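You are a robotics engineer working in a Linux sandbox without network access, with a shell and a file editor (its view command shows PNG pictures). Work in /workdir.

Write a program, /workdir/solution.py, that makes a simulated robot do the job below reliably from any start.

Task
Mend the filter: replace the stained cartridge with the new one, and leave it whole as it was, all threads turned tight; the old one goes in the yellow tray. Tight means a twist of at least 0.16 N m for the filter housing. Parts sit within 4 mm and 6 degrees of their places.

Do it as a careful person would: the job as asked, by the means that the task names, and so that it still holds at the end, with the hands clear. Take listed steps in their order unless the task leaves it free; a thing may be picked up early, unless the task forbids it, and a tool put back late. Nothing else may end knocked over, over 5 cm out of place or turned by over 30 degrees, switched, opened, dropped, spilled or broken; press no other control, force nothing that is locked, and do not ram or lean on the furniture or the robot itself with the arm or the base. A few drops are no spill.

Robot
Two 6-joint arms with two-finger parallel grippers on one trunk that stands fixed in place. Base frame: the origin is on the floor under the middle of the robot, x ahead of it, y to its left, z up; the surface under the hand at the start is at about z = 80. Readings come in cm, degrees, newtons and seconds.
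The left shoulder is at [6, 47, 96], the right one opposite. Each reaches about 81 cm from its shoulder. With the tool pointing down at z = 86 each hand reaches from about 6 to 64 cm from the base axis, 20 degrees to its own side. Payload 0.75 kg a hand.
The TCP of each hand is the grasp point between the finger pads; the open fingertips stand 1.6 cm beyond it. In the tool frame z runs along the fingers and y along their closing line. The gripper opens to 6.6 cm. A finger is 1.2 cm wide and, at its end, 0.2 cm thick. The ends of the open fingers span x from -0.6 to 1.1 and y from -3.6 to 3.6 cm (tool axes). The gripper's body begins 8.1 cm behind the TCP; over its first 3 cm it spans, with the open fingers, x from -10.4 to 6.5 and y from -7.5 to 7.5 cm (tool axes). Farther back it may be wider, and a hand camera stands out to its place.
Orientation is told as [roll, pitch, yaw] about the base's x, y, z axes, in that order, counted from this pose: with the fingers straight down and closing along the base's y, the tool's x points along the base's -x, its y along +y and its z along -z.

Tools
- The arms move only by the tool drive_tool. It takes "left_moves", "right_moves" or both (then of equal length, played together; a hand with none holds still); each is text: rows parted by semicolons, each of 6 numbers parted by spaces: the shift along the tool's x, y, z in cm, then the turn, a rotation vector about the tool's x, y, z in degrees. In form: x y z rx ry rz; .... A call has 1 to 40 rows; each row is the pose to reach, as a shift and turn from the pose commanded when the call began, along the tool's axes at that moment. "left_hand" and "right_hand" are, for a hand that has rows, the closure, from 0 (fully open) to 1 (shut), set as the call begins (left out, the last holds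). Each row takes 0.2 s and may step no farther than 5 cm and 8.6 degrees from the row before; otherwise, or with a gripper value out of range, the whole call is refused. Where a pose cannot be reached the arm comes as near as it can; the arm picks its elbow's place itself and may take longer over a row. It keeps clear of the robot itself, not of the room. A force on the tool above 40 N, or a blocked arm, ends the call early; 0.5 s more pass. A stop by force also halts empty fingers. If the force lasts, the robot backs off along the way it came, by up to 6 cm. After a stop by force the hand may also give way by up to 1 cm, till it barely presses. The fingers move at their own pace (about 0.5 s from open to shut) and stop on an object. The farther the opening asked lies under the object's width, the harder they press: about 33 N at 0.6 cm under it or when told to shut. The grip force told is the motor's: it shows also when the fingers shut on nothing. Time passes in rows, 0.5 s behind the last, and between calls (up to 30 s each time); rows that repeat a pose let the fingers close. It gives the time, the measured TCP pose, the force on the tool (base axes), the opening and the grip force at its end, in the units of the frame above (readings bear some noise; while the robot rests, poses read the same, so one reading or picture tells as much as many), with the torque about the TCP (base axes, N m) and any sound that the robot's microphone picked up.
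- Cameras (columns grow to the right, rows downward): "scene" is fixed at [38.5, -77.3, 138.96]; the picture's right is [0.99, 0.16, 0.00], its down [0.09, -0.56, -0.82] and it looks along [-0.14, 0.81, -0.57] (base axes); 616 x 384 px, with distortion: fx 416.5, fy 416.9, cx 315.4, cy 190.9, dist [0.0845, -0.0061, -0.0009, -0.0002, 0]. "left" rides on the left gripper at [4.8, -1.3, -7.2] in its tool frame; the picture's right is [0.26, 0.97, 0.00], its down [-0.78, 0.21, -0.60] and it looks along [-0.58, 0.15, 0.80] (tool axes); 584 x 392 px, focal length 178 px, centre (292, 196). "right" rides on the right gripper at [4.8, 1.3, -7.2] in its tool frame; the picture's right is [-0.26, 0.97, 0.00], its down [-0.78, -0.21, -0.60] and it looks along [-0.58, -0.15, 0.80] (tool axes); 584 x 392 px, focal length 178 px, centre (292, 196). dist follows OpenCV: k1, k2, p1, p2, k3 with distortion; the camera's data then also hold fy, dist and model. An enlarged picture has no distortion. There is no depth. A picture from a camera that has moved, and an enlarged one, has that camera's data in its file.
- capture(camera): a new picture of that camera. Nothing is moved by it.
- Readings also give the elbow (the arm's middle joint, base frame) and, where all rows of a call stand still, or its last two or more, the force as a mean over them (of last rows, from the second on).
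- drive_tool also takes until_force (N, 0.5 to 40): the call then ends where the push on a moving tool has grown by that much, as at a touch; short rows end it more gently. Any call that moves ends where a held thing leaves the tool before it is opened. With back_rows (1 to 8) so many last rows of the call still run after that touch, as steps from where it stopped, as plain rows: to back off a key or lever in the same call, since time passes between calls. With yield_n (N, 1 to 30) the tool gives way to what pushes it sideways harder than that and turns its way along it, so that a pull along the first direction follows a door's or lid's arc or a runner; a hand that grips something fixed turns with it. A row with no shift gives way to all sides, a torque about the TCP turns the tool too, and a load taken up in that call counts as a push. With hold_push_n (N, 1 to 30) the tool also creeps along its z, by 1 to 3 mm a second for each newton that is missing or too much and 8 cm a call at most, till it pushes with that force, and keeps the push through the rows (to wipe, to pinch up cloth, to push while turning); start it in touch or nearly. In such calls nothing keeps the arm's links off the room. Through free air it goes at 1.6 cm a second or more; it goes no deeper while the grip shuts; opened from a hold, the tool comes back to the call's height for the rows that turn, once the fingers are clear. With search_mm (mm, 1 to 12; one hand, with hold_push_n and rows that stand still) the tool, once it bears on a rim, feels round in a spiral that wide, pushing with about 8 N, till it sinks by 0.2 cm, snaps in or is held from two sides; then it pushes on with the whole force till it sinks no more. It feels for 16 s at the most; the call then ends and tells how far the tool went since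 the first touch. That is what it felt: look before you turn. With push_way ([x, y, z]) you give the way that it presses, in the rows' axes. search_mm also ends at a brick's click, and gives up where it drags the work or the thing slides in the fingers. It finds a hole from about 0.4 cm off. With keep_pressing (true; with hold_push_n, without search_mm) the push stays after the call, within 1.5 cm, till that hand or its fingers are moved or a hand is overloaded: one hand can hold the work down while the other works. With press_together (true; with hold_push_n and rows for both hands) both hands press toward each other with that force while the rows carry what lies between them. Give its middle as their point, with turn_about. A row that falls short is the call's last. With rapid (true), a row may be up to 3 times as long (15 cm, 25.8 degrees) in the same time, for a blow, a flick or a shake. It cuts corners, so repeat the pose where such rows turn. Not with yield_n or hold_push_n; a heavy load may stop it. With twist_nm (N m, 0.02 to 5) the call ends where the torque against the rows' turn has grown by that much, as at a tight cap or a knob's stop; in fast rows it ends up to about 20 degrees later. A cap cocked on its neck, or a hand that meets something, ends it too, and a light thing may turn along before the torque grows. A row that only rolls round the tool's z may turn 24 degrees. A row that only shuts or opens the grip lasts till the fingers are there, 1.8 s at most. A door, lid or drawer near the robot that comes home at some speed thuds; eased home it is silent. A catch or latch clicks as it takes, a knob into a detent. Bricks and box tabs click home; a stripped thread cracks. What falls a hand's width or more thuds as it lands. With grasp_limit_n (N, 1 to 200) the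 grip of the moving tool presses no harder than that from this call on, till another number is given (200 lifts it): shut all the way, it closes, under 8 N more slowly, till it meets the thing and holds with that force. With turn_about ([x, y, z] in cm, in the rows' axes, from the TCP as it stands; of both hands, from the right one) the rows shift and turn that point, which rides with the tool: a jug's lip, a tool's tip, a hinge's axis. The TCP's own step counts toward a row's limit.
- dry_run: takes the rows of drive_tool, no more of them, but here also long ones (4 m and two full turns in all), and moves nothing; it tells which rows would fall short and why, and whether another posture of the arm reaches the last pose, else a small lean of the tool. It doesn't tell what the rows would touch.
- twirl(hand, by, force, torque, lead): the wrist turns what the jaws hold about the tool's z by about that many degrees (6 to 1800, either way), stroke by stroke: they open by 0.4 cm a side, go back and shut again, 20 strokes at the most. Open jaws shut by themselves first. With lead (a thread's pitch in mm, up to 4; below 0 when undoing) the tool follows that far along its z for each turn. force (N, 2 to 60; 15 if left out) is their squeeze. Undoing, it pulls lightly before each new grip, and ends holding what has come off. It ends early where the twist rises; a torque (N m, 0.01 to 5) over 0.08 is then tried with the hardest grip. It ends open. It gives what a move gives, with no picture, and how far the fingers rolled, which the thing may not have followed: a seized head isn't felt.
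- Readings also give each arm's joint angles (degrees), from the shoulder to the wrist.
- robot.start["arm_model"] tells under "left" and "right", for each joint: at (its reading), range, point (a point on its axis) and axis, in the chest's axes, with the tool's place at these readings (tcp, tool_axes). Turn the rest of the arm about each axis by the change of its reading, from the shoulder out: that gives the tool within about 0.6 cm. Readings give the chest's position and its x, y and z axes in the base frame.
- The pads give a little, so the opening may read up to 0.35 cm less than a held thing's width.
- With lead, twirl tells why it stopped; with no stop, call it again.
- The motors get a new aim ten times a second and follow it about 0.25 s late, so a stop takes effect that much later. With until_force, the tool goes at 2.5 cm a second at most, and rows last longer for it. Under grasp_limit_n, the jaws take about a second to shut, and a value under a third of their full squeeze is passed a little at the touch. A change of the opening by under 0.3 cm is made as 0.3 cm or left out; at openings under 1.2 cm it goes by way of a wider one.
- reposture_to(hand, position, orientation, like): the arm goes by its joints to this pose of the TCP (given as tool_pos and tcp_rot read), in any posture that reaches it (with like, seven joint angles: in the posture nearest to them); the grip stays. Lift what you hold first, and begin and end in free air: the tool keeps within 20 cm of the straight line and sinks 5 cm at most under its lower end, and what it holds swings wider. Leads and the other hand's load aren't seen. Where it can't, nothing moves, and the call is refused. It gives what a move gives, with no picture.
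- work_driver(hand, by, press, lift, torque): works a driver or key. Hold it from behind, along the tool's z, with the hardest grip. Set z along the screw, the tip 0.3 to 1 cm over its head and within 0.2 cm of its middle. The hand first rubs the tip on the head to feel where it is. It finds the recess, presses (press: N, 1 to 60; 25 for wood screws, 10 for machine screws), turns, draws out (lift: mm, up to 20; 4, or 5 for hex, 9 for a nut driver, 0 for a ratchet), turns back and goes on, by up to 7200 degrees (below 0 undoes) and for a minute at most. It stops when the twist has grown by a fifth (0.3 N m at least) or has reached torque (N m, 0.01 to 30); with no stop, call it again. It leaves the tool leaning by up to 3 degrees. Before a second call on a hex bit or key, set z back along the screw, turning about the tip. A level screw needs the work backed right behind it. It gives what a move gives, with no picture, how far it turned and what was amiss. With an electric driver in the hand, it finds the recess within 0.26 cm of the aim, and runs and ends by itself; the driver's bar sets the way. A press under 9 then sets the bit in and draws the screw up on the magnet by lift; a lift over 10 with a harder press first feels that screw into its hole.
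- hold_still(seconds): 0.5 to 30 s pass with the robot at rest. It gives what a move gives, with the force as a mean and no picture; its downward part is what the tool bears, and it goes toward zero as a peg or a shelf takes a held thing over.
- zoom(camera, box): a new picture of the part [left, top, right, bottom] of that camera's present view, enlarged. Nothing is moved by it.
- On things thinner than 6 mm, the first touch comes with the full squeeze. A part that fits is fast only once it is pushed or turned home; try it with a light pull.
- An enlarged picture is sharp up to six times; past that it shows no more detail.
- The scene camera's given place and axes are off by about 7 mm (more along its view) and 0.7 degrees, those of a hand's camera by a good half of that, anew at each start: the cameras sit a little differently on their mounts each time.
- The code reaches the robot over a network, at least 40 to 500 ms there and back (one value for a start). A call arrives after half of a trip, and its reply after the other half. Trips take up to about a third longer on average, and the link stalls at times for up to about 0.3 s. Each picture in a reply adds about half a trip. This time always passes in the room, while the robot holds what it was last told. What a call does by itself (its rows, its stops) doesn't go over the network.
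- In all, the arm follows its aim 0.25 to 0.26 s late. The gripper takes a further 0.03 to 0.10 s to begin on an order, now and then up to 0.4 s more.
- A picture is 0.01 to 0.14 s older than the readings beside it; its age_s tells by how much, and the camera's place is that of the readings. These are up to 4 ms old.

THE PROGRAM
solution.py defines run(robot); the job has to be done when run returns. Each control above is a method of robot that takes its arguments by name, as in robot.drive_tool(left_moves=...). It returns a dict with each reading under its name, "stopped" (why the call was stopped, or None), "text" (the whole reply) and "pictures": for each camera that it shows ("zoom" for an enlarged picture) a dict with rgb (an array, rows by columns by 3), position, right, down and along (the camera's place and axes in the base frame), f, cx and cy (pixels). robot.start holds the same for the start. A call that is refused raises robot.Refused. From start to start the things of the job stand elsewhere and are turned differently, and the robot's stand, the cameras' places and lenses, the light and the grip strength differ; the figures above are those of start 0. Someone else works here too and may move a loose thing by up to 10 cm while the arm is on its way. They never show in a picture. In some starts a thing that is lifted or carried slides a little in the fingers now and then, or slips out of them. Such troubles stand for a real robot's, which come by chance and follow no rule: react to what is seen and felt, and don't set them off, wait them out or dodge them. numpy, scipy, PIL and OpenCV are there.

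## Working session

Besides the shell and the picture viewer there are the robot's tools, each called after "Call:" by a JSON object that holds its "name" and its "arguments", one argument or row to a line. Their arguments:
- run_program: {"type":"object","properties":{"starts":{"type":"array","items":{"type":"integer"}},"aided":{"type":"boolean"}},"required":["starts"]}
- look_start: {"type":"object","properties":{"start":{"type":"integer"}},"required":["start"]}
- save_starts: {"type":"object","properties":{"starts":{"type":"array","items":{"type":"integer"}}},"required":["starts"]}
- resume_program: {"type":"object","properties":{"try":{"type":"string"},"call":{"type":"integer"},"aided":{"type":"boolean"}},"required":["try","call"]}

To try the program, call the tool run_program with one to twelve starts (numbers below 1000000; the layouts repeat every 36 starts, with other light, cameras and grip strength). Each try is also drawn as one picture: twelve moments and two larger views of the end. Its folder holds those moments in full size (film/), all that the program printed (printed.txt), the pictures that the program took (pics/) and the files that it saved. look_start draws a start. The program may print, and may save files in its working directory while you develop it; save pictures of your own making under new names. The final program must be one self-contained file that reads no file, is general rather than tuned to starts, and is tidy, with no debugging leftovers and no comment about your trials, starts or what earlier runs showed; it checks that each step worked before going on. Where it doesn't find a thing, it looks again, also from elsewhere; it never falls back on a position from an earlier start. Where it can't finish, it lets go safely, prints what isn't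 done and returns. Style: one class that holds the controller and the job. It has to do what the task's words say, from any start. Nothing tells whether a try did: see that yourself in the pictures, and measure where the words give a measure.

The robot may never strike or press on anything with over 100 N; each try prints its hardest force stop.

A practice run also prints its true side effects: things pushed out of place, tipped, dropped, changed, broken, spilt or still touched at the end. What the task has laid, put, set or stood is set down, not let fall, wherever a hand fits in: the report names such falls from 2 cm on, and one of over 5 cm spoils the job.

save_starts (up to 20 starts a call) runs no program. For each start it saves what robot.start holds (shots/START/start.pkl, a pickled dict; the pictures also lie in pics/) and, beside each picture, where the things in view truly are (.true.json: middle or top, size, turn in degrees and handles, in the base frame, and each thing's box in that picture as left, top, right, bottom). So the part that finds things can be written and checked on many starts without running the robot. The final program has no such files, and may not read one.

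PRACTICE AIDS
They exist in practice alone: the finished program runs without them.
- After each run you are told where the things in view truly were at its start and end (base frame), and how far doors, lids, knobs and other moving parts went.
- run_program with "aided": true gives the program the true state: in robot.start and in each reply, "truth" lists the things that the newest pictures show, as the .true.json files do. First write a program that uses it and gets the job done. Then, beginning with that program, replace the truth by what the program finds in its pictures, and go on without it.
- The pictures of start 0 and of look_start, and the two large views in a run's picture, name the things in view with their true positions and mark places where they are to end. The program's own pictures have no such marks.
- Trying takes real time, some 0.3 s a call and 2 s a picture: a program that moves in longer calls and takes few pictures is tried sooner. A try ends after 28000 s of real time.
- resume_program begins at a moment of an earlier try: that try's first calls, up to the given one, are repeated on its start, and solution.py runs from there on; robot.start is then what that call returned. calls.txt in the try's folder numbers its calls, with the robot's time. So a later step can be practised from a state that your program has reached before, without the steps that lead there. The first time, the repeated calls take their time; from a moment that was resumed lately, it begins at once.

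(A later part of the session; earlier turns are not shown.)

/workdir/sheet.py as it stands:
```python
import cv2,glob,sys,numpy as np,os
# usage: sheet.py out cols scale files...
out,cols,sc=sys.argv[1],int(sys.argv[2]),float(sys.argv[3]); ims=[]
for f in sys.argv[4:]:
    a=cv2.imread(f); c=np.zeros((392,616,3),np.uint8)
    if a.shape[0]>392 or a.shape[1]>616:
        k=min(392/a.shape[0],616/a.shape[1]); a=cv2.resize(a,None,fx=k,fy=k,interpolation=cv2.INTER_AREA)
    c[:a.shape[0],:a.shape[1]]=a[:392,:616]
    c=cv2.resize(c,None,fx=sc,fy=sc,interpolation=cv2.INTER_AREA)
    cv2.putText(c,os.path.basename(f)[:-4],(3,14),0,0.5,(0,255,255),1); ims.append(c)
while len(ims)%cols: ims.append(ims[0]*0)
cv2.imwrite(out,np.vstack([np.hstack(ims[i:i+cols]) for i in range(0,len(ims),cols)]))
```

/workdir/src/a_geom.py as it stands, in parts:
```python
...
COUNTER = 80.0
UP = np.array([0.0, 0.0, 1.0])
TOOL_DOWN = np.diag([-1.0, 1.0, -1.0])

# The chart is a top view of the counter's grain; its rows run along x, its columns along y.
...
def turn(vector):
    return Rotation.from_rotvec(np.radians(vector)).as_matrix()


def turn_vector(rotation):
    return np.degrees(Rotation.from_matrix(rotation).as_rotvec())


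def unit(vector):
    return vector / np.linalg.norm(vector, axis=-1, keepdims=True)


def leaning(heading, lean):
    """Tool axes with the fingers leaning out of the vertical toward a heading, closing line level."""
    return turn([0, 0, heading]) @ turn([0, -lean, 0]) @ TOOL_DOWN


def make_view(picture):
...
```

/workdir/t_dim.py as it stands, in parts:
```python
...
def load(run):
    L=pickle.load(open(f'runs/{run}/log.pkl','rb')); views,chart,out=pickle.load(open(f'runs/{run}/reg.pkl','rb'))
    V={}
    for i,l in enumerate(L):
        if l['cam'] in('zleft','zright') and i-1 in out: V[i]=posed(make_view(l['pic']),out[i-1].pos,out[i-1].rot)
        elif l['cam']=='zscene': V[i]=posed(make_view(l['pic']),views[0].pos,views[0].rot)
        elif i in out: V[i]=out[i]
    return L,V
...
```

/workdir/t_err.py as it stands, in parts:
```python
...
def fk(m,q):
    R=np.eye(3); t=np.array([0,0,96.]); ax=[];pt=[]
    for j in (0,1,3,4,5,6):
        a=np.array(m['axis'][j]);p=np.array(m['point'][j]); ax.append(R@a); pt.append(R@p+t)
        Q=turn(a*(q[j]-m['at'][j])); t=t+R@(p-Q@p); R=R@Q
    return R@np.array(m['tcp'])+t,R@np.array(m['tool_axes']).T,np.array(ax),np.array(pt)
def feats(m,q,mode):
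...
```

View /workdir/start0/pics/000_scene.png

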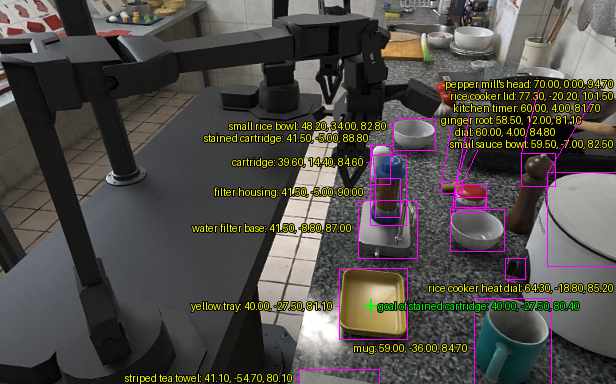

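```bash
cd /workdir && ls runs/010_start10/pics | grep png | tr '\n' ' '; python3 sheet.py pics/s.png 3 0.85 runs/009_start18/pics/106_zoom.png runs/009_start18/pics/109_zoom.png runs/008_start18/pics/070_zoom.png runs/009_start18/pics/110_zoom.png runs/009_start18/pics/108_left.png runs/009_start18/pics/079_right.png runs/009_start18/pics/087_right.png runs/009_start18/pics/095_right.png runs/009_start18/pics/103_right.png; cat tab.py; python3 tab.py | head -40
```

```text
000_left.png 000_right.png 000_scene.png 004_scene.png 005_zoom.png 006_zoom.png 007_zoom.png 010_right.png 012_right.png 013_zoom.png 016_right.png 018_right.png 021_right.png 023_right.png 026_right.png 028_right.png 029_zoom.png 032_right.png 034_right.png 037_right.png 041_left.png 043_left.png 044_zoom.png 047_left.png 049_left.png 052_left.png 054_left.png 057_left.png 059_left.png 060_zoom.png 063_left.png 065_left.png 068_left.png import json,pickle,glob
for s in range(36):
    th={}
    for c in ('left','right','scene'):
        for t in json.load(open(f'shots/{s}/pics/000_{c}.true.json'))['things']: th[t['name']]=t
    d=pickle.load(open(f'shots/{s}/start.pkl','rb'))
    print(s, 'L',d['left_tool_pos'],'R',d['right_tool_pos'],'cam',d['pictures']['scene']['position'], d['chest position'])
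    for n in ('cartridge','filter housing','stained cartridge','yellow tray','water filter base'):
        t=th.get(n)
        if t: print('    ',n,t['centre'],t['size'],t['yaw'],t['foot_top_z'])
        else: print('    ',n,'MISSING')
    print('     others:',[ (n,t.get('centre')) for n,t in th.items() if n not in ('cartridge','filter housing','stained cartridge','yellow tray','water filter base','scrap') and t.get('centre',[99])[0]<56])
0 L [27.59, 8.8, 104.96] R [34.97, -22.89, 105.06] cam [ 38.5  -77.3  138.96] [0.0, 0.01, 96.0]
     cartridge [39.6, 14.4, 84.6] [4.4, 4.4, 9.2] 41.0 [80.0, 89.2]
     filter housing [41.5, -5.0, 90.0] [6.2, 6.0, 14.0] -90.0 [83.0, 97.0]
     stained cartridge [41.5, -5.0, 88.8] [4.4, 4.4, 9.2] -90.0 [84.2, 93.4]
     yellow tray [40.0, -27.5, 81.1] [13.5, 11.0, 2.2] -88.0 [80.0, 82.2]
     water filter base [41.5, -8.8, 87.0] [18.7, 10.4, 14.1] -90.0 [80.0, 94.1]
     others: [('small rice bowl', [48.2, 34.0, 82.8]), ('striped tea towel', [41.1, -54.7, 80.1])]
1 L [27.67, 8.47, 105.02] R [40.64, -30.46, 107.64] cam [  9.02 -29.37 174.92] [0.0, 0.0, 96.0]
     cartridge [34.3, 11.6, 84.6] [4.4, 4.4, 9.2] -59.0 [80.0, 89.2]
     filter housing [36.5, -5.0, 90.0] [6.2, 6.0, 14.0] -90.0 [83.0, 97.0]
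     stained cartridge [36.5, -5.0, 88.8] [4.4, 4.4, 9.2] -90.0 [84.2, 93.4]
     yellow tray [35.0, -27.5, 81.1] [13.5, 11.0, 2.2] -88.0 [80.0, 82.2]
     water filter base [36.5, -8.8, 87.0] [18.7, 10.4, 14.1] -90.0 [80.0, 94.1]
     others: [('mug', [54.0, -36.0, 84.7]), ('dial', [55.0, 4.0, 84.8]), ('ginger root', [53.5, 12.0, 81.1]), ('kitchen timer', [55.0, 4.0, 81.7]), ('small rice bowl', [43.2, 34.0, 82.8]), ('small sauce bowl', [54.5, -7.0, 82.5]), ('striped tea towel', [36.1, -54.7, 80.1])]
2 L [40.76, 34.86, 105.12] R [27.99, -7.09, 104.99] cam [  0.29  -0.4  176.41] [-0.01, 0.0, 96.01]
     cartridge [33.5, 29.4, 84.6] [4.4, 4.4, 9.2] -17.0 [80.0, 89.2]
     filter housing [36.5, 10.0, 90.0] [6.2, 6.0, 14.0] -90.0 [83.0, 97.0]
     stained cartridge [36.5, 10.0, 88.8] [4.4, 4.4, 9.2] -90.0 [84.2, 93.4]
     yellow tray [35.0, -12.5, 81.1] [13.5, 11.0, 2.2] -88.0 [80.0, 82.2]
     water filter base [36.5, 6.2, 87.0] [18.7, 10.4, 14.1] -90.0 [80.0, 94.1]
     others: [('small rice bowl', [43.2, 49.0, 82.8]), ('ginger root', [53.5, 27.0, 81.1]), ('dial', [55.0, 19.0, 84.8]), ('kitchen timer', [55.0, 19.0, 81.7]), ('mug', [54.0, -21.0, 84.7]), ('small sauce bowl', [54.5, 8.0, 82.5])]
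3 L [37.36, 30.88, 110.79] R [27.98, -7.02, 104.93] cam [ 40.39 -18.21 174.09] [0.01, 0.01, 96.0]
     cartridge [38.3, 29.8, 84.6] [4.4, 4.4, 9.2] -128.0 [80.0, 89.2]
     filter housing [36.5, 10.0, 90.0] [6.2, 6.0, 14.0] -90.0 [83.0, 97.0]
     stained cartridge [36.5, 10.0, 88.8] [4.4, 4.4, 9.2] -90.0 [84.2, 93.4]
     yellow tray [35.0, -12.5, 81.1] [13.5, 11.0, 2.2] -88.0 [80.0, 82.2]
     water filter base [36.5, 6.2, 87.0] [18.7, 10.4, 14.1] -90.0 [80.0, 94.1]
     others: [('dial', [55.0, 19.0, 84.8]), ('small rice bowl', [43.2, 49.0, 82.8]), ('ginger root', [53.5, 27.0, 81.1]), ('kitchen timer', [55.0, 19.0, 81.7]), ('mug', [54.0, -21.0, 84.7]), ('small sauce bowl', [54.5, 8.0, 82.5])]
4 L [27.78, 8.3, 108.14] R [27.97, -21.76, 113.96] cam [ 67.89 -31.82 162.11] [-0.01, 0.01, 95.99]
     cartridge [41.1, 7.5, 84.6] [4.4, 4.4, 9.2] -52.0 [80.0, 89.2]
     filter housing [36.5, -5.0, 90.0] [6.2, 6.0, 14.0] -90.0 [83.0, 97.0]
     stained cartridge [36.5, -5.0, 88.8] [4.4, 4.4, 9.2] -90.0 [84.2, 93.4]
     yellow tray [35.0, -27.5, 81.1] [13.5, 11.0, 2.2] -88.0 [80.0, 82.2]
     water filter base [36.5, -8.8, 87.0] [18.7, 10.4, 14.1] -90.0 [80.0, 94.1]
     others: [('dial', [55.0, 4.0, 84.8]), ('ginger root', [53.5, 12.0, 81.1]), ('kitchen timer', [55.0, 4.0, 81.7]), ('small rice bowl', [43.2, 34.0, 82.8]), ('small sauce bowl', [54.5, -7.0, 82.5]), ('mug', [54.0, -36.0, 84.7])]
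5 L [33.64, 11.1, 104.96] R [27.23, -9.7, 110.06] cam [ 57.82 -49.27 156.41] [0.01, 0.0, 96.0]
     cartridge [32.4, 20.0, 84.6] [4.4, 4.4, 9.2] 124.0 [80.0, 89.2]
     filter housing [36.5, 0.0, 90.0] [6.2, 6.0, 14.0] -90.0 [83.0, 97.0]
     stained cartridge [36.5, 0.0, 88.8] [4.4, 4.4, 9.2] -90.0 [84.2, 93.4]
     yellow tray [35.0, -22.5, 81.1] [13.5, 11.0, 2.2] -88.0 [80.0, 82.2]Traceback (most recent call last):
  File "/workdir/tab.py", line 7, in <module>
    print(s, 'L',d['left_tool_pos'],'R',d['right_tool_pos'],'cam',d['pictures']['scene']['position'], d['chest position'])
    ~~~~~^^^^^^^^^^^^^^^^^^^^^^^^^^^^^^^^^^^^^^^^^^^^^^^^^^^^^^^^^^^^^^^^^^^^^^^^^^^^^^^^^^^^^^^^^^^^^^^^^^^^^^^^^^^^^^^^^
BrokenPipeError: [Errno 32] Broken pipe
```

View /workdir/pics/s.png

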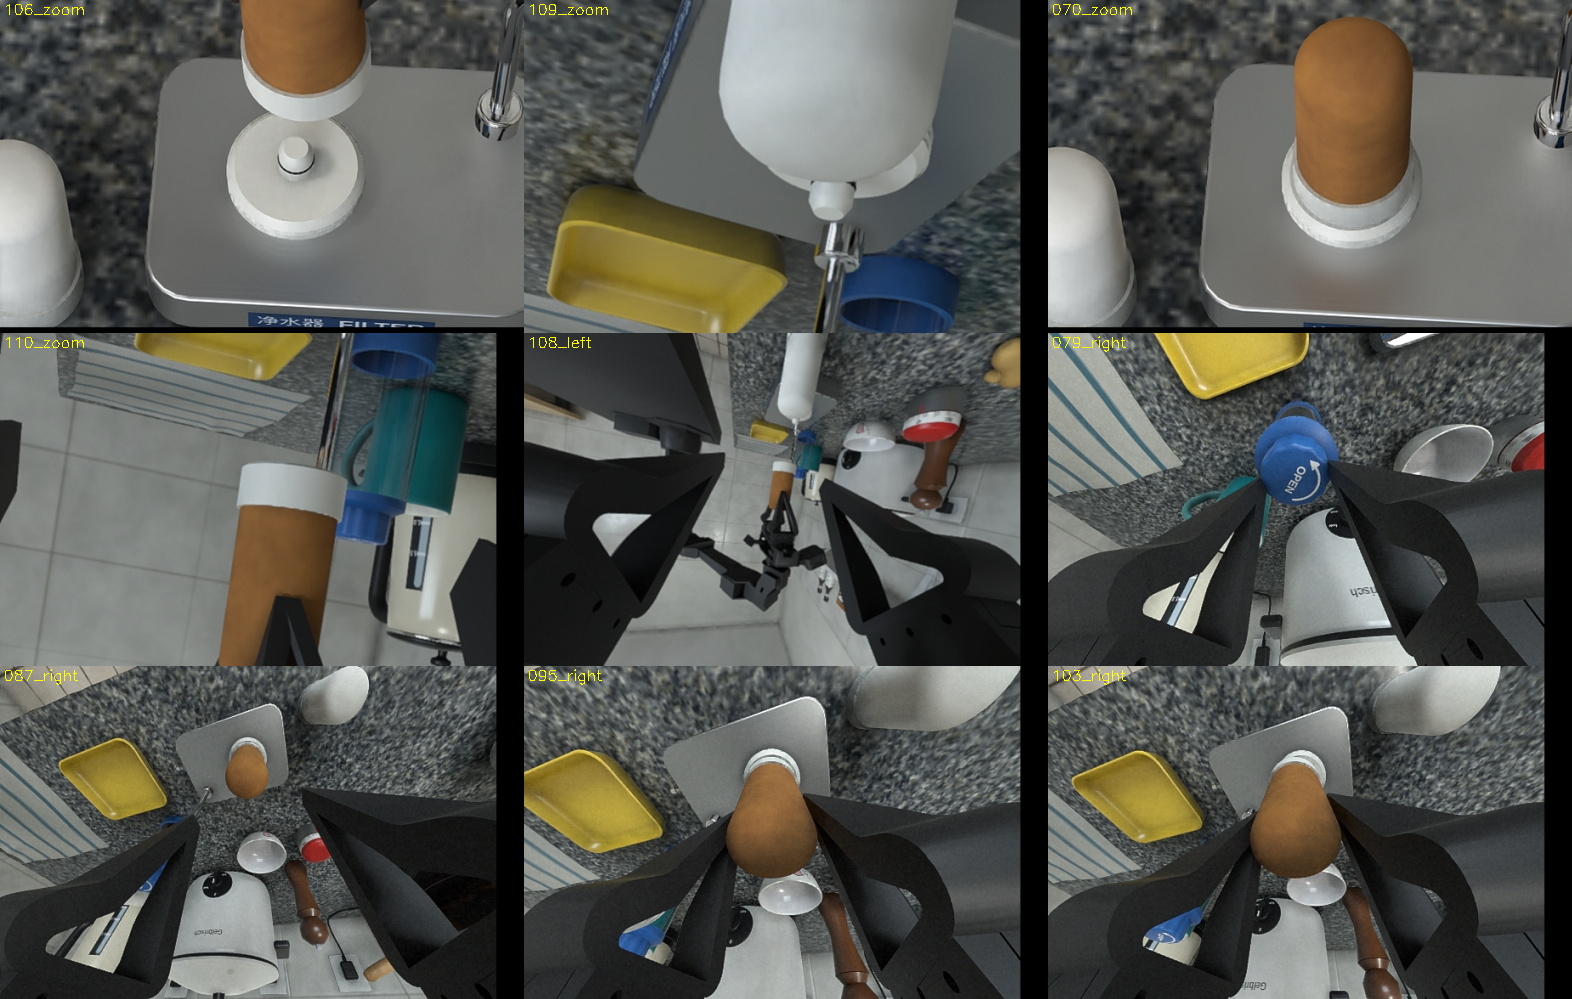

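```bash
cd /workdir && cat t_sp.py; python3 sheet.py pics/s.png 3 0.85 runs/010_start10/pics/005_zoom.png runs/010_start10/pics/006_zoom.png runs/010_start10/pics/013_zoom.png runs/010_start3/pics/006_zoom.png runs/010_start7/pics/006_zoom.png runs/010_start7/pics/029_zoom.png; head -c 3500 runs/011_start13/printed.txt; cat solution.py
```

```text
exec(open('t_dim.py').read().split("if __name__")[0])
L,V=load('010_start10'); H=np.array([46.5-.345,-5-.423,80]); s=.9886
ims=[]
def mark(im,v,P,c):
    for p in project(v,np.array(P,float)): cv2.circle(im,tuple(np.round(p).astype(int)),2,c,-1)
spout=[(3.0,-7.5,z) for z in np.arange(3,13.6,1)]+[(3.0,y,13.7) for y in np.arange(-8,-13,-1)]+[(3,-12.7,z) for z in (13,12,11.5)]
plate=[(x,y,3) for x in(-5.2,5.2) for y in np.arange(-9.5,5.6,1)]+[(x,y,3) for y in(-9.5,5.5) for x in np.arange(-5,5.1,1)]
for i in (5,15,18,8):
    v=V[i]; im=v.rgb[:,:,::-1].copy(); mark(im,v,H+np.array(spout)*s,(0,0,255)); mark(im,v,H+np.array(plate)*s,(0,255,0))
    if i!=5:
        g=make_view(L[i]['pic']); o=L[i]['o']; p=np.array(o['right_tool_pos']); R=Rotation.from_euler('xyz',o['right_tcp_rot'],degrees=True).as_matrix()@TOOL_DOWN
        for sg in(-1,1):
            F=np.array([(x,sg*(3.3+t),1.6) for x in(-.6,1.1) for t in(0,.3)]+[(x,sg*(3.3+t),-5) for x in(-2,2.3) for t in(0,4)])
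            cv2.polylines(im,[cv2.convexHull(project(g,p+F@R.T).astype(np.int32))],True,(255,255,0))
    cv2.imwrite(f'pics/u{len(ims)}.png',im); ims.append(im)
right hand would fall short: row 3 (row 3: the arm is stretched; short by 21.0 cm and 0.0 degrees; no clear posture reaches the last pose from here)
import sys; sys.path.insert(0,'/workdir')
from dev import *
def run(robot):
    d=Dev(robot); log=[]; h='right'
    print(robot.dry_run(right_moves='0 0 0 0 0 0; 40 0 0 0 0 0;-40 0 0 0 0 0')['text'][:900])
    d.move('left',[30,38,108],tool(0,0))
    cmd=list(d.pose(h))
    def go(p,R,step=3.):
        dd=cmd[1].T@(np.array(p)-cmd[0]); w=lg(cmd[1].T@R)
        n=max(1,int(np.ceil(max(np.linalg.norm(dd)/step,np.linalg.norm(w)/7))))
        d.take(robot.drive_tool(right_moves='; '.join(' '.join('%.4f'%x for x in np.r_[dd,w]*(i+1)/n) for i in range(n))))
        cmd[:]=np.array(p,float),R
        log.append((cmd[0],cmd[1],{k:v for k,v in d.o.items() if k not in('pictures','truth')}))
    R=tool(45,30); P=np.array([42,-12,104.])
    go(P,R)
    for dv in ([0,0,-.3],)*6+([0,0,.3],)*6+([.3,.3,0],)*5+([-.3,-.3,0],)*5+([.3,-.3,0],)*4+([-.3,.3,0],)*4+([0,0,4],[0,0,-4],[-8,-8,0],[8,8,0]):
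        P=P+dv; go(P,R)
    for a,t in ((0,30),(90,30),(45,30),(45,10),(0,10),(90,10),(45,45),(45,30)): go(P,tool(a,t))
    d.take(robot.hold_still(seconds=3)); log.append((cmd[0],cmd[1],{k:v for k,v in d.o.items() if k not in('pictures','truth')}))
    pickle.dump((robot.start['arm_model'],log),open('log.pkl','wb'))[ WARN:0@0.044] global loadsave.cpp:275 findDecoder imread_('runs/010_start7/pics/029_zoom.png'): can't open/read file: check file path/integrity
Traceback (most recent call last):
  File "/workdir/sheet.py", line 6, in <module>
    if a.shape[0]>392 or a.shape[1]>616:
       ^^^^^^^
AttributeError: 'NoneType' object has no attribute 'shape'
```

View /workdir/pics/s.png

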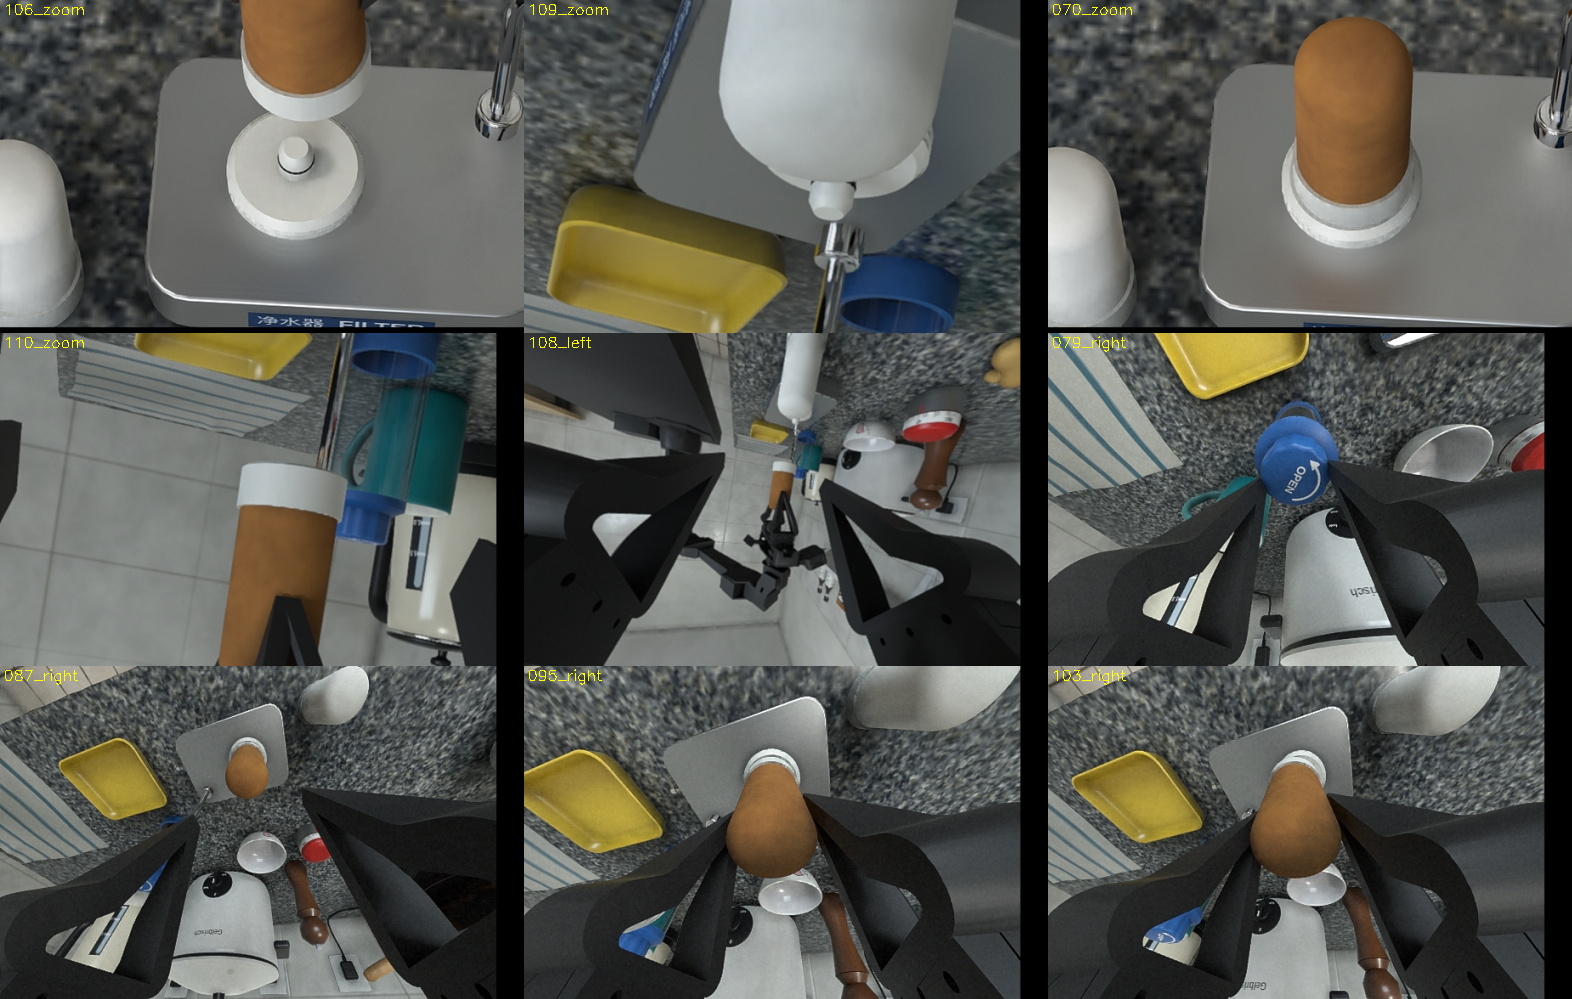

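```bash
cd /workdir && python3 t_sp.py && python3 sheet.py pics/s.png 2 1 pics/u0.png pics/u1.png pics/u2.png pics/u3.png
```

```text
(no output)
```

View /workdir/pics/s.png

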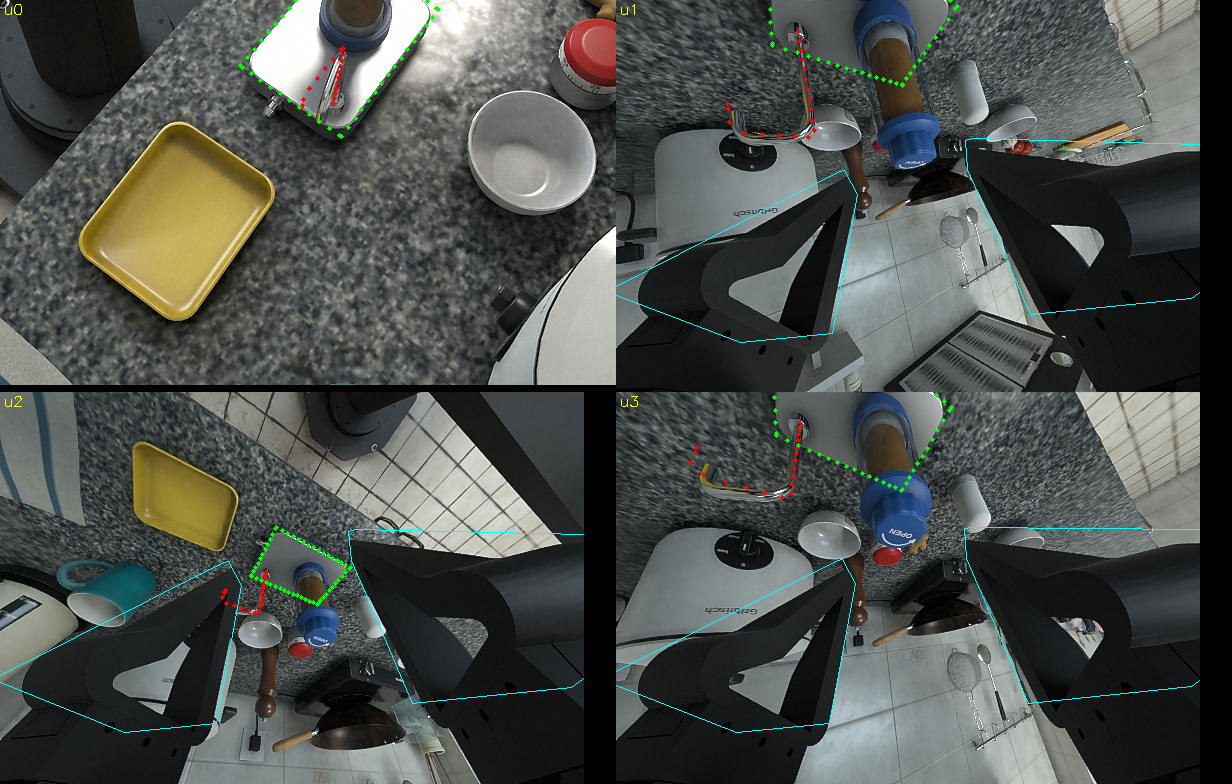

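```bash
cd /workdir && cat > src/c_arm.py <<'EOF'


# ---------------------------------------------------------------- the arms

def make_arm(start, hand):
    """An arm's chain of joints, and what is learnt about it on the way."""
    model = start['arm_model'][hand]
    chest = np.array(start['chest position'], float)
    places = np.array(model['point'])[JOINTS] + chest
    tcp = np.array(model['tcp']) + chest
    camera = make_view(start['pictures'][hand])
    return SimpleNamespace(
        hand=hand, at=np.array(model['at'])[JOINTS], axes=unit(np.array(model['axis'])[JOINTS]), places=places,
        home=(tcp, Rotation.from_matrix(np.array(model['tool_axes']).T).as_matrix()), shoulder=places[1],
        lengths=np.linalg.norm(np.diff([places[1], places[2], places[4], tcp], axis=0), axis=1),
        mount=between(read_pose(start, hand), (camera.pos, camera.rot)), camera=camera,
        errors=np.zeros(18), fixes=[], lag=np.array([LAG_MIDDLE - LAG_PLAY, LAG_MIDDLE + LAG_PLAY]),
        angles=None, aim=None, width=0.0, twist=0.0, load=None, hold=None)


def read_pose(reply, hand):
    rotation = Rotation.from_euler('xyz', reply[hand + '_tcp_rot'], degrees=True).as_matrix()
    return np.array(reply[hand + '_tool_pos'], float), rotation @ TOOL_DOWN


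def chain(arm, angles):
    """The tool's pose as the motors tell it, and how it changes with each joint."""
    rot, shift, axes, places = np.eye(3), np.zeros(3), [], []
    for axis, place, step in zip(arm.axes, arm.places, turn(arm.axes * (angles - arm.at)[:, None])):
        axes.append(rot @ axis)
        places.append(rot @ place + shift)
        shift, rot = shift + rot @ (place - step @ place), rot @ step
    pose = join((shift, rot), arm.home)
    return pose, np.c_[np.radians(np.cross(axes, pose[0] - places)), axes].T


def solve(arm, pose, angles):
    """The joint angles near these at which the motors would tell this pose."""
    weight = np.repeat([1.0, 0.3], 3)
    for _ in range(20):
        (pos, rot), jacobian = chain(arm, angles)
        error, jacobian = weight * np.r_[pose[0] - pos, turn_vector(pose[1] @ rot.T)], weight[:, None] * jacobian
        if np.abs(error).max() < 1e-3:
            break
        step = np.linalg.solve(jacobian.T @ jacobian + 1e-5 * np.eye(6), jacobian.T @ error)
        angles = angles + step * min(1.0, 20 / np.abs(step).max())
    return angles


def stand(errors):
    """The arm's frame in the chart's."""
    rot = turn(errors[15:])
    return MIDDLE + errors[12:15] - rot @ MIDDLE, rot


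def true_tool(arm, angles, errors):
    """errors holds the joints' offsets, then the camera's on its mount, then the arm's against the chart."""
    return join(stand(errors), chain(arm, angles + errors[:6])[0])


def true_camera(arm, angles, errors):
    return join(join(true_tool(arm, angles, errors), arm.mount), (errors[6:9], turn(errors[9:12])))


def true_angles(arm, pose, near):
    return solve(arm, between(stand(arm.errors), pose), near + arm.errors[:6]) - arm.errors[:6]


def fix_misfit(arm, errors, scale=1.0):
    """How badly these errors explain where the arm's camera was found; the newest fixes count most."""
    gaps = []
    for age, (angles, view) in enumerate(reversed(arm.fixes)):
        pos, rot = true_camera(arm, angles, errors)
        gap = np.r_[MIDDLE + (view.pos - MIDDLE) * scale - pos, turn_vector(view.rot @ rot.T)]
        gaps.append(gap / np.hypot(view.spread, np.repeat([0.03, 0.06], 3) * (1 + min(age, 6) / 6)))
    gaps = np.ravel(gaps)
    return np.r_[2 * np.sign(gaps) * np.sqrt(np.log1p(gaps * gaps / 4)) if np.any(arm.errors) else gaps,
                 errors / np.repeat([2.5, 0.35, 0.5, 0.8, 0.6], [6, 3, 3, 3, 3])]


def strain(arm, pose):
    """0 for a pose that the arm reaches with ease, 1 and more where it is stretched or its wrist is straight."""
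    upper, fore, hand = arm.lengths
    pos, rot = between(stand(arm.errors), pose)
    span = pos - hand * rot[:, 2] - arm.shoulder
    reach = np.linalg.norm(span)
    slope = np.arcsin(span[2] / reach) - np.arccos(min(1.0, (reach ** 2 + fore ** 2 - upper ** 2) / (2 * reach * fore)))
    below_forearm = np.r_[np.sin(slope) * unit(span[:2]), -np.cos(slope)]
    return max(0.0, (reach - upper - fore + 2.8) / 2, (0.55 - rot[:, 2] @ below_forearm) / 0.25, (22 - reach) / 4)


def finger(width, side, along=(0.0, 1.0)):
    """Corners of a finger in the tool's frame, at shares of the way from its tip to its root."""
    return np.array([[x, side * (width / 2 + y), 1.6 - 6.6 * t] for t in along
                     for x in (-0.6 - 1.4 * t, 1.1 + 1.2 * t) for y in (0.0, 0.3 + 3.7 * t)])


HAND_POINTS = np.concatenate([finger(OPEN, side, np.linspace(0, 1, 6)) for side in (-1, 1)] + [
    [[x, y, z] for x in np.linspace(-10.4, 6.5, 8) for y in np.linspace(-7.5, 7.5, 7) for z in (-8.1, -11.1)]])


def clearance(points, posts):
    """The least room between points and upright posts, each given as x, y, radius and top."""
    aside = np.linalg.norm(points[:, None, :2] - posts[:, :2], axis=-1) - posts[:, 2]
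    return np.maximum(aside, points[:, 2:] - posts[:, 3]).min()


def gripping(point, heading, lean):
    """The tool's pose with the middle of the pads on a point."""
    rot = leaning(heading, lean)
    return point - PAD_DEPTH * rot[:, 2], rot


def bearing(arm, point):
    return np.degrees(np.arctan2(point[1] - arm.shoulder[1], point[0] - arm.shoulder[0]))


def eased(length):
    """Shares of a way, row by row, that starts and ends gently; length is in rows at full speed."""
    count = int(np.ceil(length * np.pi / 2)) + 1
    return 0.5 - 0.5 * np.cos(np.pi * np.arange(1, count + 1) / count)


def glide(start, end, pace=1.0):
    shift, swing = end[0] - start[0], turn_vector(end[1] @ start[1].T)
    length = max(np.linalg.norm(shift) / 3.0, np.linalg.norm(swing) / 6.0) / pace
    return [(start[0] + share * shift, turn(share * swing) @ start[1]) for share in eased(length)]
EOF
python3 - <<'EOF'
import re
s=open('/workdir/src/a_geom.py').read()
s=s.replace('''TOOL_DOWN = np.diag([-1.0, 1.0, -1.0])
''','''MIDDLE = np.array([40.0, 0.0, COUNTER])
TOOL_DOWN = np.diag([-1.0, 1.0, -1.0])
OPEN = 6.6
PAD_DEPTH = 0.7

# The joints that move, and a first guess of how far each trails its aim: LAG_MIDDLE give or take LAG_PLAY.
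JOINTS = [0, 1, 3, 4, 5, 6]
LAG_MIDDLE = np.array([0.0, -0.2, -0.4, 0.0, 0.0, 0.0])
LAG_PLAY = np.array([0.25, 0.55, 0.55, 0.25, 0.25, 0.25])
''')
s=s.replace('''def leaning(heading''','''def join(outer, inner):
    return outer[0] + outer[1] @ inner[0], outer[1] @ inner[1]


def between(outer, pose):
    """The pose as told in the frame of another."""
    return outer[1].T @ (pose[0] - outer[0]), outer[1].T @ pose[1]


def leaning(heading''')
open('/workdir/src/a_geom.py','w').write(s)
EOF
cat > lib.py <<'EOF'
import sys,pickle,time,glob
for _f in sorted(glob.glob('/workdir/src/[a-c]_*.py')): exec(open(_f).read())
np.set_printoptions(precision=2,suppress=True,linewidth=200)
EOF
cat > t_k.py <<'EOF'
exec(open('lib.py').read())
M,log=pickle.load(open('runs/011_start13/log.pkl','rb'))
st=pickle.load(open('shots/13/start.pkl','rb')); st['arm_model']=M
arm=make_arm(st,'right'); print(arm.lengths,arm.mount[0])
Ls=[];T=[]
for p,R,o in log:
    q=solve(arm,read_pose(o,'right'),np.array(o['right_joint angles'])[JOINTS]); a=solve(arm,(p,R),q)
    J=chain(arm,q)[1]; tau=np.degrees(J[:3].T@np.array(o['right_force']))/100+J[3:].T@np.array(o['right_ft_torque'])
    Ls.append(a-q);T.append(tau)
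Ls=np.array(Ls);T=np.array(T)
for j in range(6):
    k=np.polyfit(Ls[:,j],T[:,j],1); print(j,'Nm/deg',k,'res',(T[:,j]-np.polyval(k,Ls[:,j])).std().round(3))
print(np.c_[Ls,T][[0,3,6,8,12,17,22,26,30,31,32,33,34,35,36,37,38,39,40,41,42,43]])
print(log[-1][2]['text'])
EOF
python3 t_k.py; python3 t_err.py
```

```text
[30.58 30.   19.97] [ 4.77  1.3  -7.24]
0 Nm/deg [-0.42 -0.04] res 0.335
1 Nm/deg [0.09 0.1 ] res 0.529
2 Nm/deg [-1.9  -0.63] res 0.538
3 Nm/deg [-0.13  0.01] res 0.117
4 Nm/deg [ 1.07 -0.13] res 0.617
5 Nm/deg [-0.05 -0.01] res 0.029
[[ 0.25  0.35 -0.64  0.17 -0.4  -0.32  0.4   0.73  1.54  0.12  0.85  0.01]
 [ 0.23  0.54 -0.11  0.29  0.17 -0.25 -0.2  -0.84 -1.12 -0.04 -0.46  0.01]
 [ 0.22  0.32  0.26  0.3  -0.08 -0.27 -0.42 -0.9  -0.82 -0.11 -0.21  0.01]
 [ 0.19  0.12 -0.64  0.33  0.23 -0.3  -0.05  0.44  1.1   0.02  0.58  0.01]
 [ 0.17 -0.15 -1.23  0.28  0.58 -0.19 -0.13  0.74  1.24 -0.03  0.54  0.01]
 [ 0.16  0.4  -0.78  0.33  0.19 -0.14 -0.18  0.25  1.44 -0.09  0.91 -0.07]
 [ 0.09 -0.94  0.16  0.39  0.09 -0.24 -0.11 -0.08 -1.35 -0.03 -0.87  0.01]
 [-0.35 -0.75 -0.14  0.44  0.21 -0.46  0.61  0.1  -0.48  0.21 -0.34  0.03]
 [ 0.21 -0.83  0.03  0.26  0.11  0.04 -0.39 -0.01 -1.1  -0.16 -0.77 -0.04]
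 [ 0.21 -0.64 -1.13  0.3   0.47 -0.04  0.31  1.51  1.28  0.08  0.31 -0.06]
 [ 0.01 -0.17  0.22  0.37 -0.15 -0.21 -0.86 -0.62 -0.95 -0.3  -0.41 -0.05]
 [-0.39 -0.51  0.32  0.72  0.01 -0.88 -0.45 -0.01 -1.24 -0.21 -0.73 -0.03]
 [-0.02  0.5  -1.13  0.39  0.43 -0.25  0.54  0.59  1.61  0.14  0.89  0.01]
 [ 0.19  0.28 -0.66 -0.03  0.29  0.37  0.18  0.13  1.16  0.26  0.82 -0.04]
 [-0.11  0.68 -1.28  0.22  0.67  0.08  0.57  0.55  1.31 -0.07  0.78  0.  ]
 [ 0.29 -0.87  0.18 -0.28 -0.02  0.77 -0.09 -0.03 -1.2  -0.04 -0.79 -0.01]
 [ 0.33  0.66 -1.18  0.19  0.73  0.01 -0.4   0.91  1.76 -0.17  1.07 -0.01]
 [ 0.14  0.27 -0.48  0.2  -0.01  0.01  0.08  0.74  1.51  0.14  0.96 -0.01]
 [-0.34 -0.07  0.09  0.44 -0.42 -0.54  0.49  0.25  1.27  0.1   1.01  0.04]
 [ 0.21 -0.76  0.31 -0.26 -0.36  0.59  0.06  0.01 -1.14  0.01 -0.62 -0.  ]
 [ 0.26  0.45 -0.94  0.15  0.39 -0.12  0.45  0.32  1.35  0.14  0.82 -0.02]
 [ 0.23  0.33 -0.63  0.17  0.1  -0.15 -0.33  0.27  0.94 -0.12  0.54 -0.04]]
clock: 61.2
left_tool_pos: [29.99, 38.04, 107.92]
left_tcp_rot: [-0.8, 0.6, 0.1]
left_force: [0.7, 0.6, -0.2]
left_mean force: [0.33, -0.26, 0.0]
left_ft_torque: [-0.03, 0.0, 0.02]
left_gripper_width: 6.6
left_grasp_force: 0.2
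left_joint angles: [19.7, -19.2, 0.0, 106.2, 1.0, 93.4, 19.9]
left_elbow: [1.98, 48.39, 126.29]
right_tool_pos: [42.0, -12.35, 103.87]
right_tcp_rot: [-0.1, -29.8, 44.7]
right_force: [-1.4, -2.4, -1.0]
right_mean force: [-2.23, -2.71, -1.2]
right_ft_torque: [0.02, -0.01, 0.05]
right_gripper_width: 6.6
right_grasp_force: 0.0
right_joint angles: [43.7, 8.4, 0.0, 88.5, 0.5, 53.4, -1.2]
right_elbow: [13.4, -39.88, 124.81]
chest position: [0.0, 0.02, 95.99]
chest axes: [[1.0, 0.0, 0.0], [0.0, 1.0, 0.0], [0.0, 0.0, 1.0]]
010_start10 left 0 std [0.33 0.3  0.32 1.37 1.61 1.61] loo [0.09 0.05 0.07 0.06 0.07 0.11] dq [-1.01 -0.07 -0.49  2.84  0.61 -4.88] he [-0.69  0.19  0.07] fk 0.08
010_start10 left 1 std [0.33 0.3  0.32 1.37 1.61 1.61] loo [0.08 0.05 0.07 0.05 0.08 0.12] dq [-0.99  0.23 -0.85  2.82  0.51 -4.88] he [-0.69  0.2   0.11] fk 0.08
010_start10 left 2 std [0.33 0.3  0.32 1.37 1.61 1.61] loo [0.06 0.04 0.06 0.06 0.07 0.11] dq [-0.98 -0.26 -0.44  2.8   0.52 -4.88] he [-0.64  0.23  0.22] fk 0.08
010_start10 right 0 std [0.15 0.23 0.08 0.4  0.33 0.22] loo [0.05 0.06 0.05 0.04 0.05 0.03] dq [ 0.13 -0.08 -0.26  0.91 -1.02  1.74] he [ 0.19  0.11 -0.41] fk 0.07
010_start10 right 1 std [0.15 0.23 0.08 0.4  0.33 0.22] loo [0.04 0.06 0.05 0.05 0.07 0.02] dq [ 0.11  0.38 -0.5   0.92 -1.09  1.71] he [ 0.2   0.1  -0.37] fk 0.07
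010_start10 right 2 std [0.15 0.23 0.08 0.4  0.33 0.22] loo [0.02 0.02 0.03 0.02 0.05 0.02] dq [ 0.14 -0.2  -0.09  0.87 -1.06  1.76] he [ 0.22  0.08 -0.26] fk 0.07
010_start3 left 0 std [0.1  0.18 0.28 0.93 0.86 0.51] loo [0.03 0.02 0.02 0.05 0.06 0.04] dq [-0.21 -0.47 -0.15 -0.06 -1.44  3.6 ] he [-0.19  0.17  0.4 ] fk 0.08
010_start3 left 1 std [0.1  0.18 0.28 0.93 0.86 0.51] loo [0.02 0.02 0.02 0.06 0.07 0.03] dq [-0.21 -0.56  0.1  -0.06 -1.43  3.6 ] he [-0.19  0.17  0.39] fk 0.08
010_start3 left 2 std [0.1  0.18 0.28 0.93 0.86 0.51] loo [0.03 0.02 0.02 0.06 0.07 0.03] dq [-0.21 -0.55  0.08 -0.06 -1.43  3.61] he [-0.19  0.17  0.4 ] fk 0.08
010_start3 right 0 std [0.26 0.23 0.15 0.24 0.25 0.63] loo [0.27 0.19 0.1  0.18 0.16 0.53] dq [ 0.82  0.17 -0.35 -0.79 -1.89 -0.66] he [ 0.55 -0.06  0.21] fk 0.09
010_start3 right 1 std [0.26 0.23 0.15 0.24 0.25 0.63] loo [0.27 0.19 0.11 0.19 0.16 0.53] dq [ 0.81  0.16 -0.35 -0.78 -1.78 -0.63] he [ 0.55 -0.06  0.16] fk 0.09
010_start3 right 2 std [0.26 0.23 0.15 0.24 0.25 0.63] loo [0.27 0.19 0.11 0.2  0.16 0.53] dq [ 0.84 -0.1  -0.16 -0.8  -1.78 -0.64] he [ 0.56 -0.07  0.2 ] fk 0.09
010_start7 left 0 std [0.13 0.23 0.23 0.54 0.77 0.64] loo [0.07 0.09 0.07 0.03 0.02 0.04] dq [-0.87  0.13 -0.27  2.32 -1.6  -1.98] he [-0.03 -0.07 -0.15] fk 0.07
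010_start7 left 1 std [0.13 0.23 0.23 0.54 0.77 0.64] loo [0.06 0.08 0.07 0.07 0.05 0.04] dq [-0.87  0.84 -1.02  2.32 -1.71 -1.99] he [-0.03 -0.06 -0.11] fk 0.07
010_start7 left 2 std [0.13 0.23 0.23 0.54 0.77 0.64] loo [0.02 0.02 0.02 0.03 0.03 0.04] dq [-0.8   0.15 -0.4   2.24 -1.69 -1.95] he [-0.01 -0.03  0.03] fk 0.07
010_start7 right 0 std [0.22 0.27 0.17 0.56 0.64 0.53] loo [0.05 0.12 0.08 0.05 0.06 0.08] dq [ 0.42 -0.07 -0.22 -0.35 -2.11  1.8 ] he [ 0.2   0.15 -0.45] fk 0.09
010_start7 right 1 std [0.22 0.27 0.17 0.56 0.64 0.53] loo [0.05 0.1  0.09 0.07 0.08 0.08] dq [ 0.41  0.54 -0.86 -0.35 -2.2   1.78] he [ 0.21  0.14 -0.42] fk 0.09
010_start7 right 2 std [0.22 0.27 0.17 0.56 0.64 0.53] loo [0.02 0.04 0.03 0.06 0.05 0.07] dq [ 0.51 -0.28 -0.14 -0.44 -2.17  1.85] he [ 0.23  0.1  -0.24] fk 0.09
```

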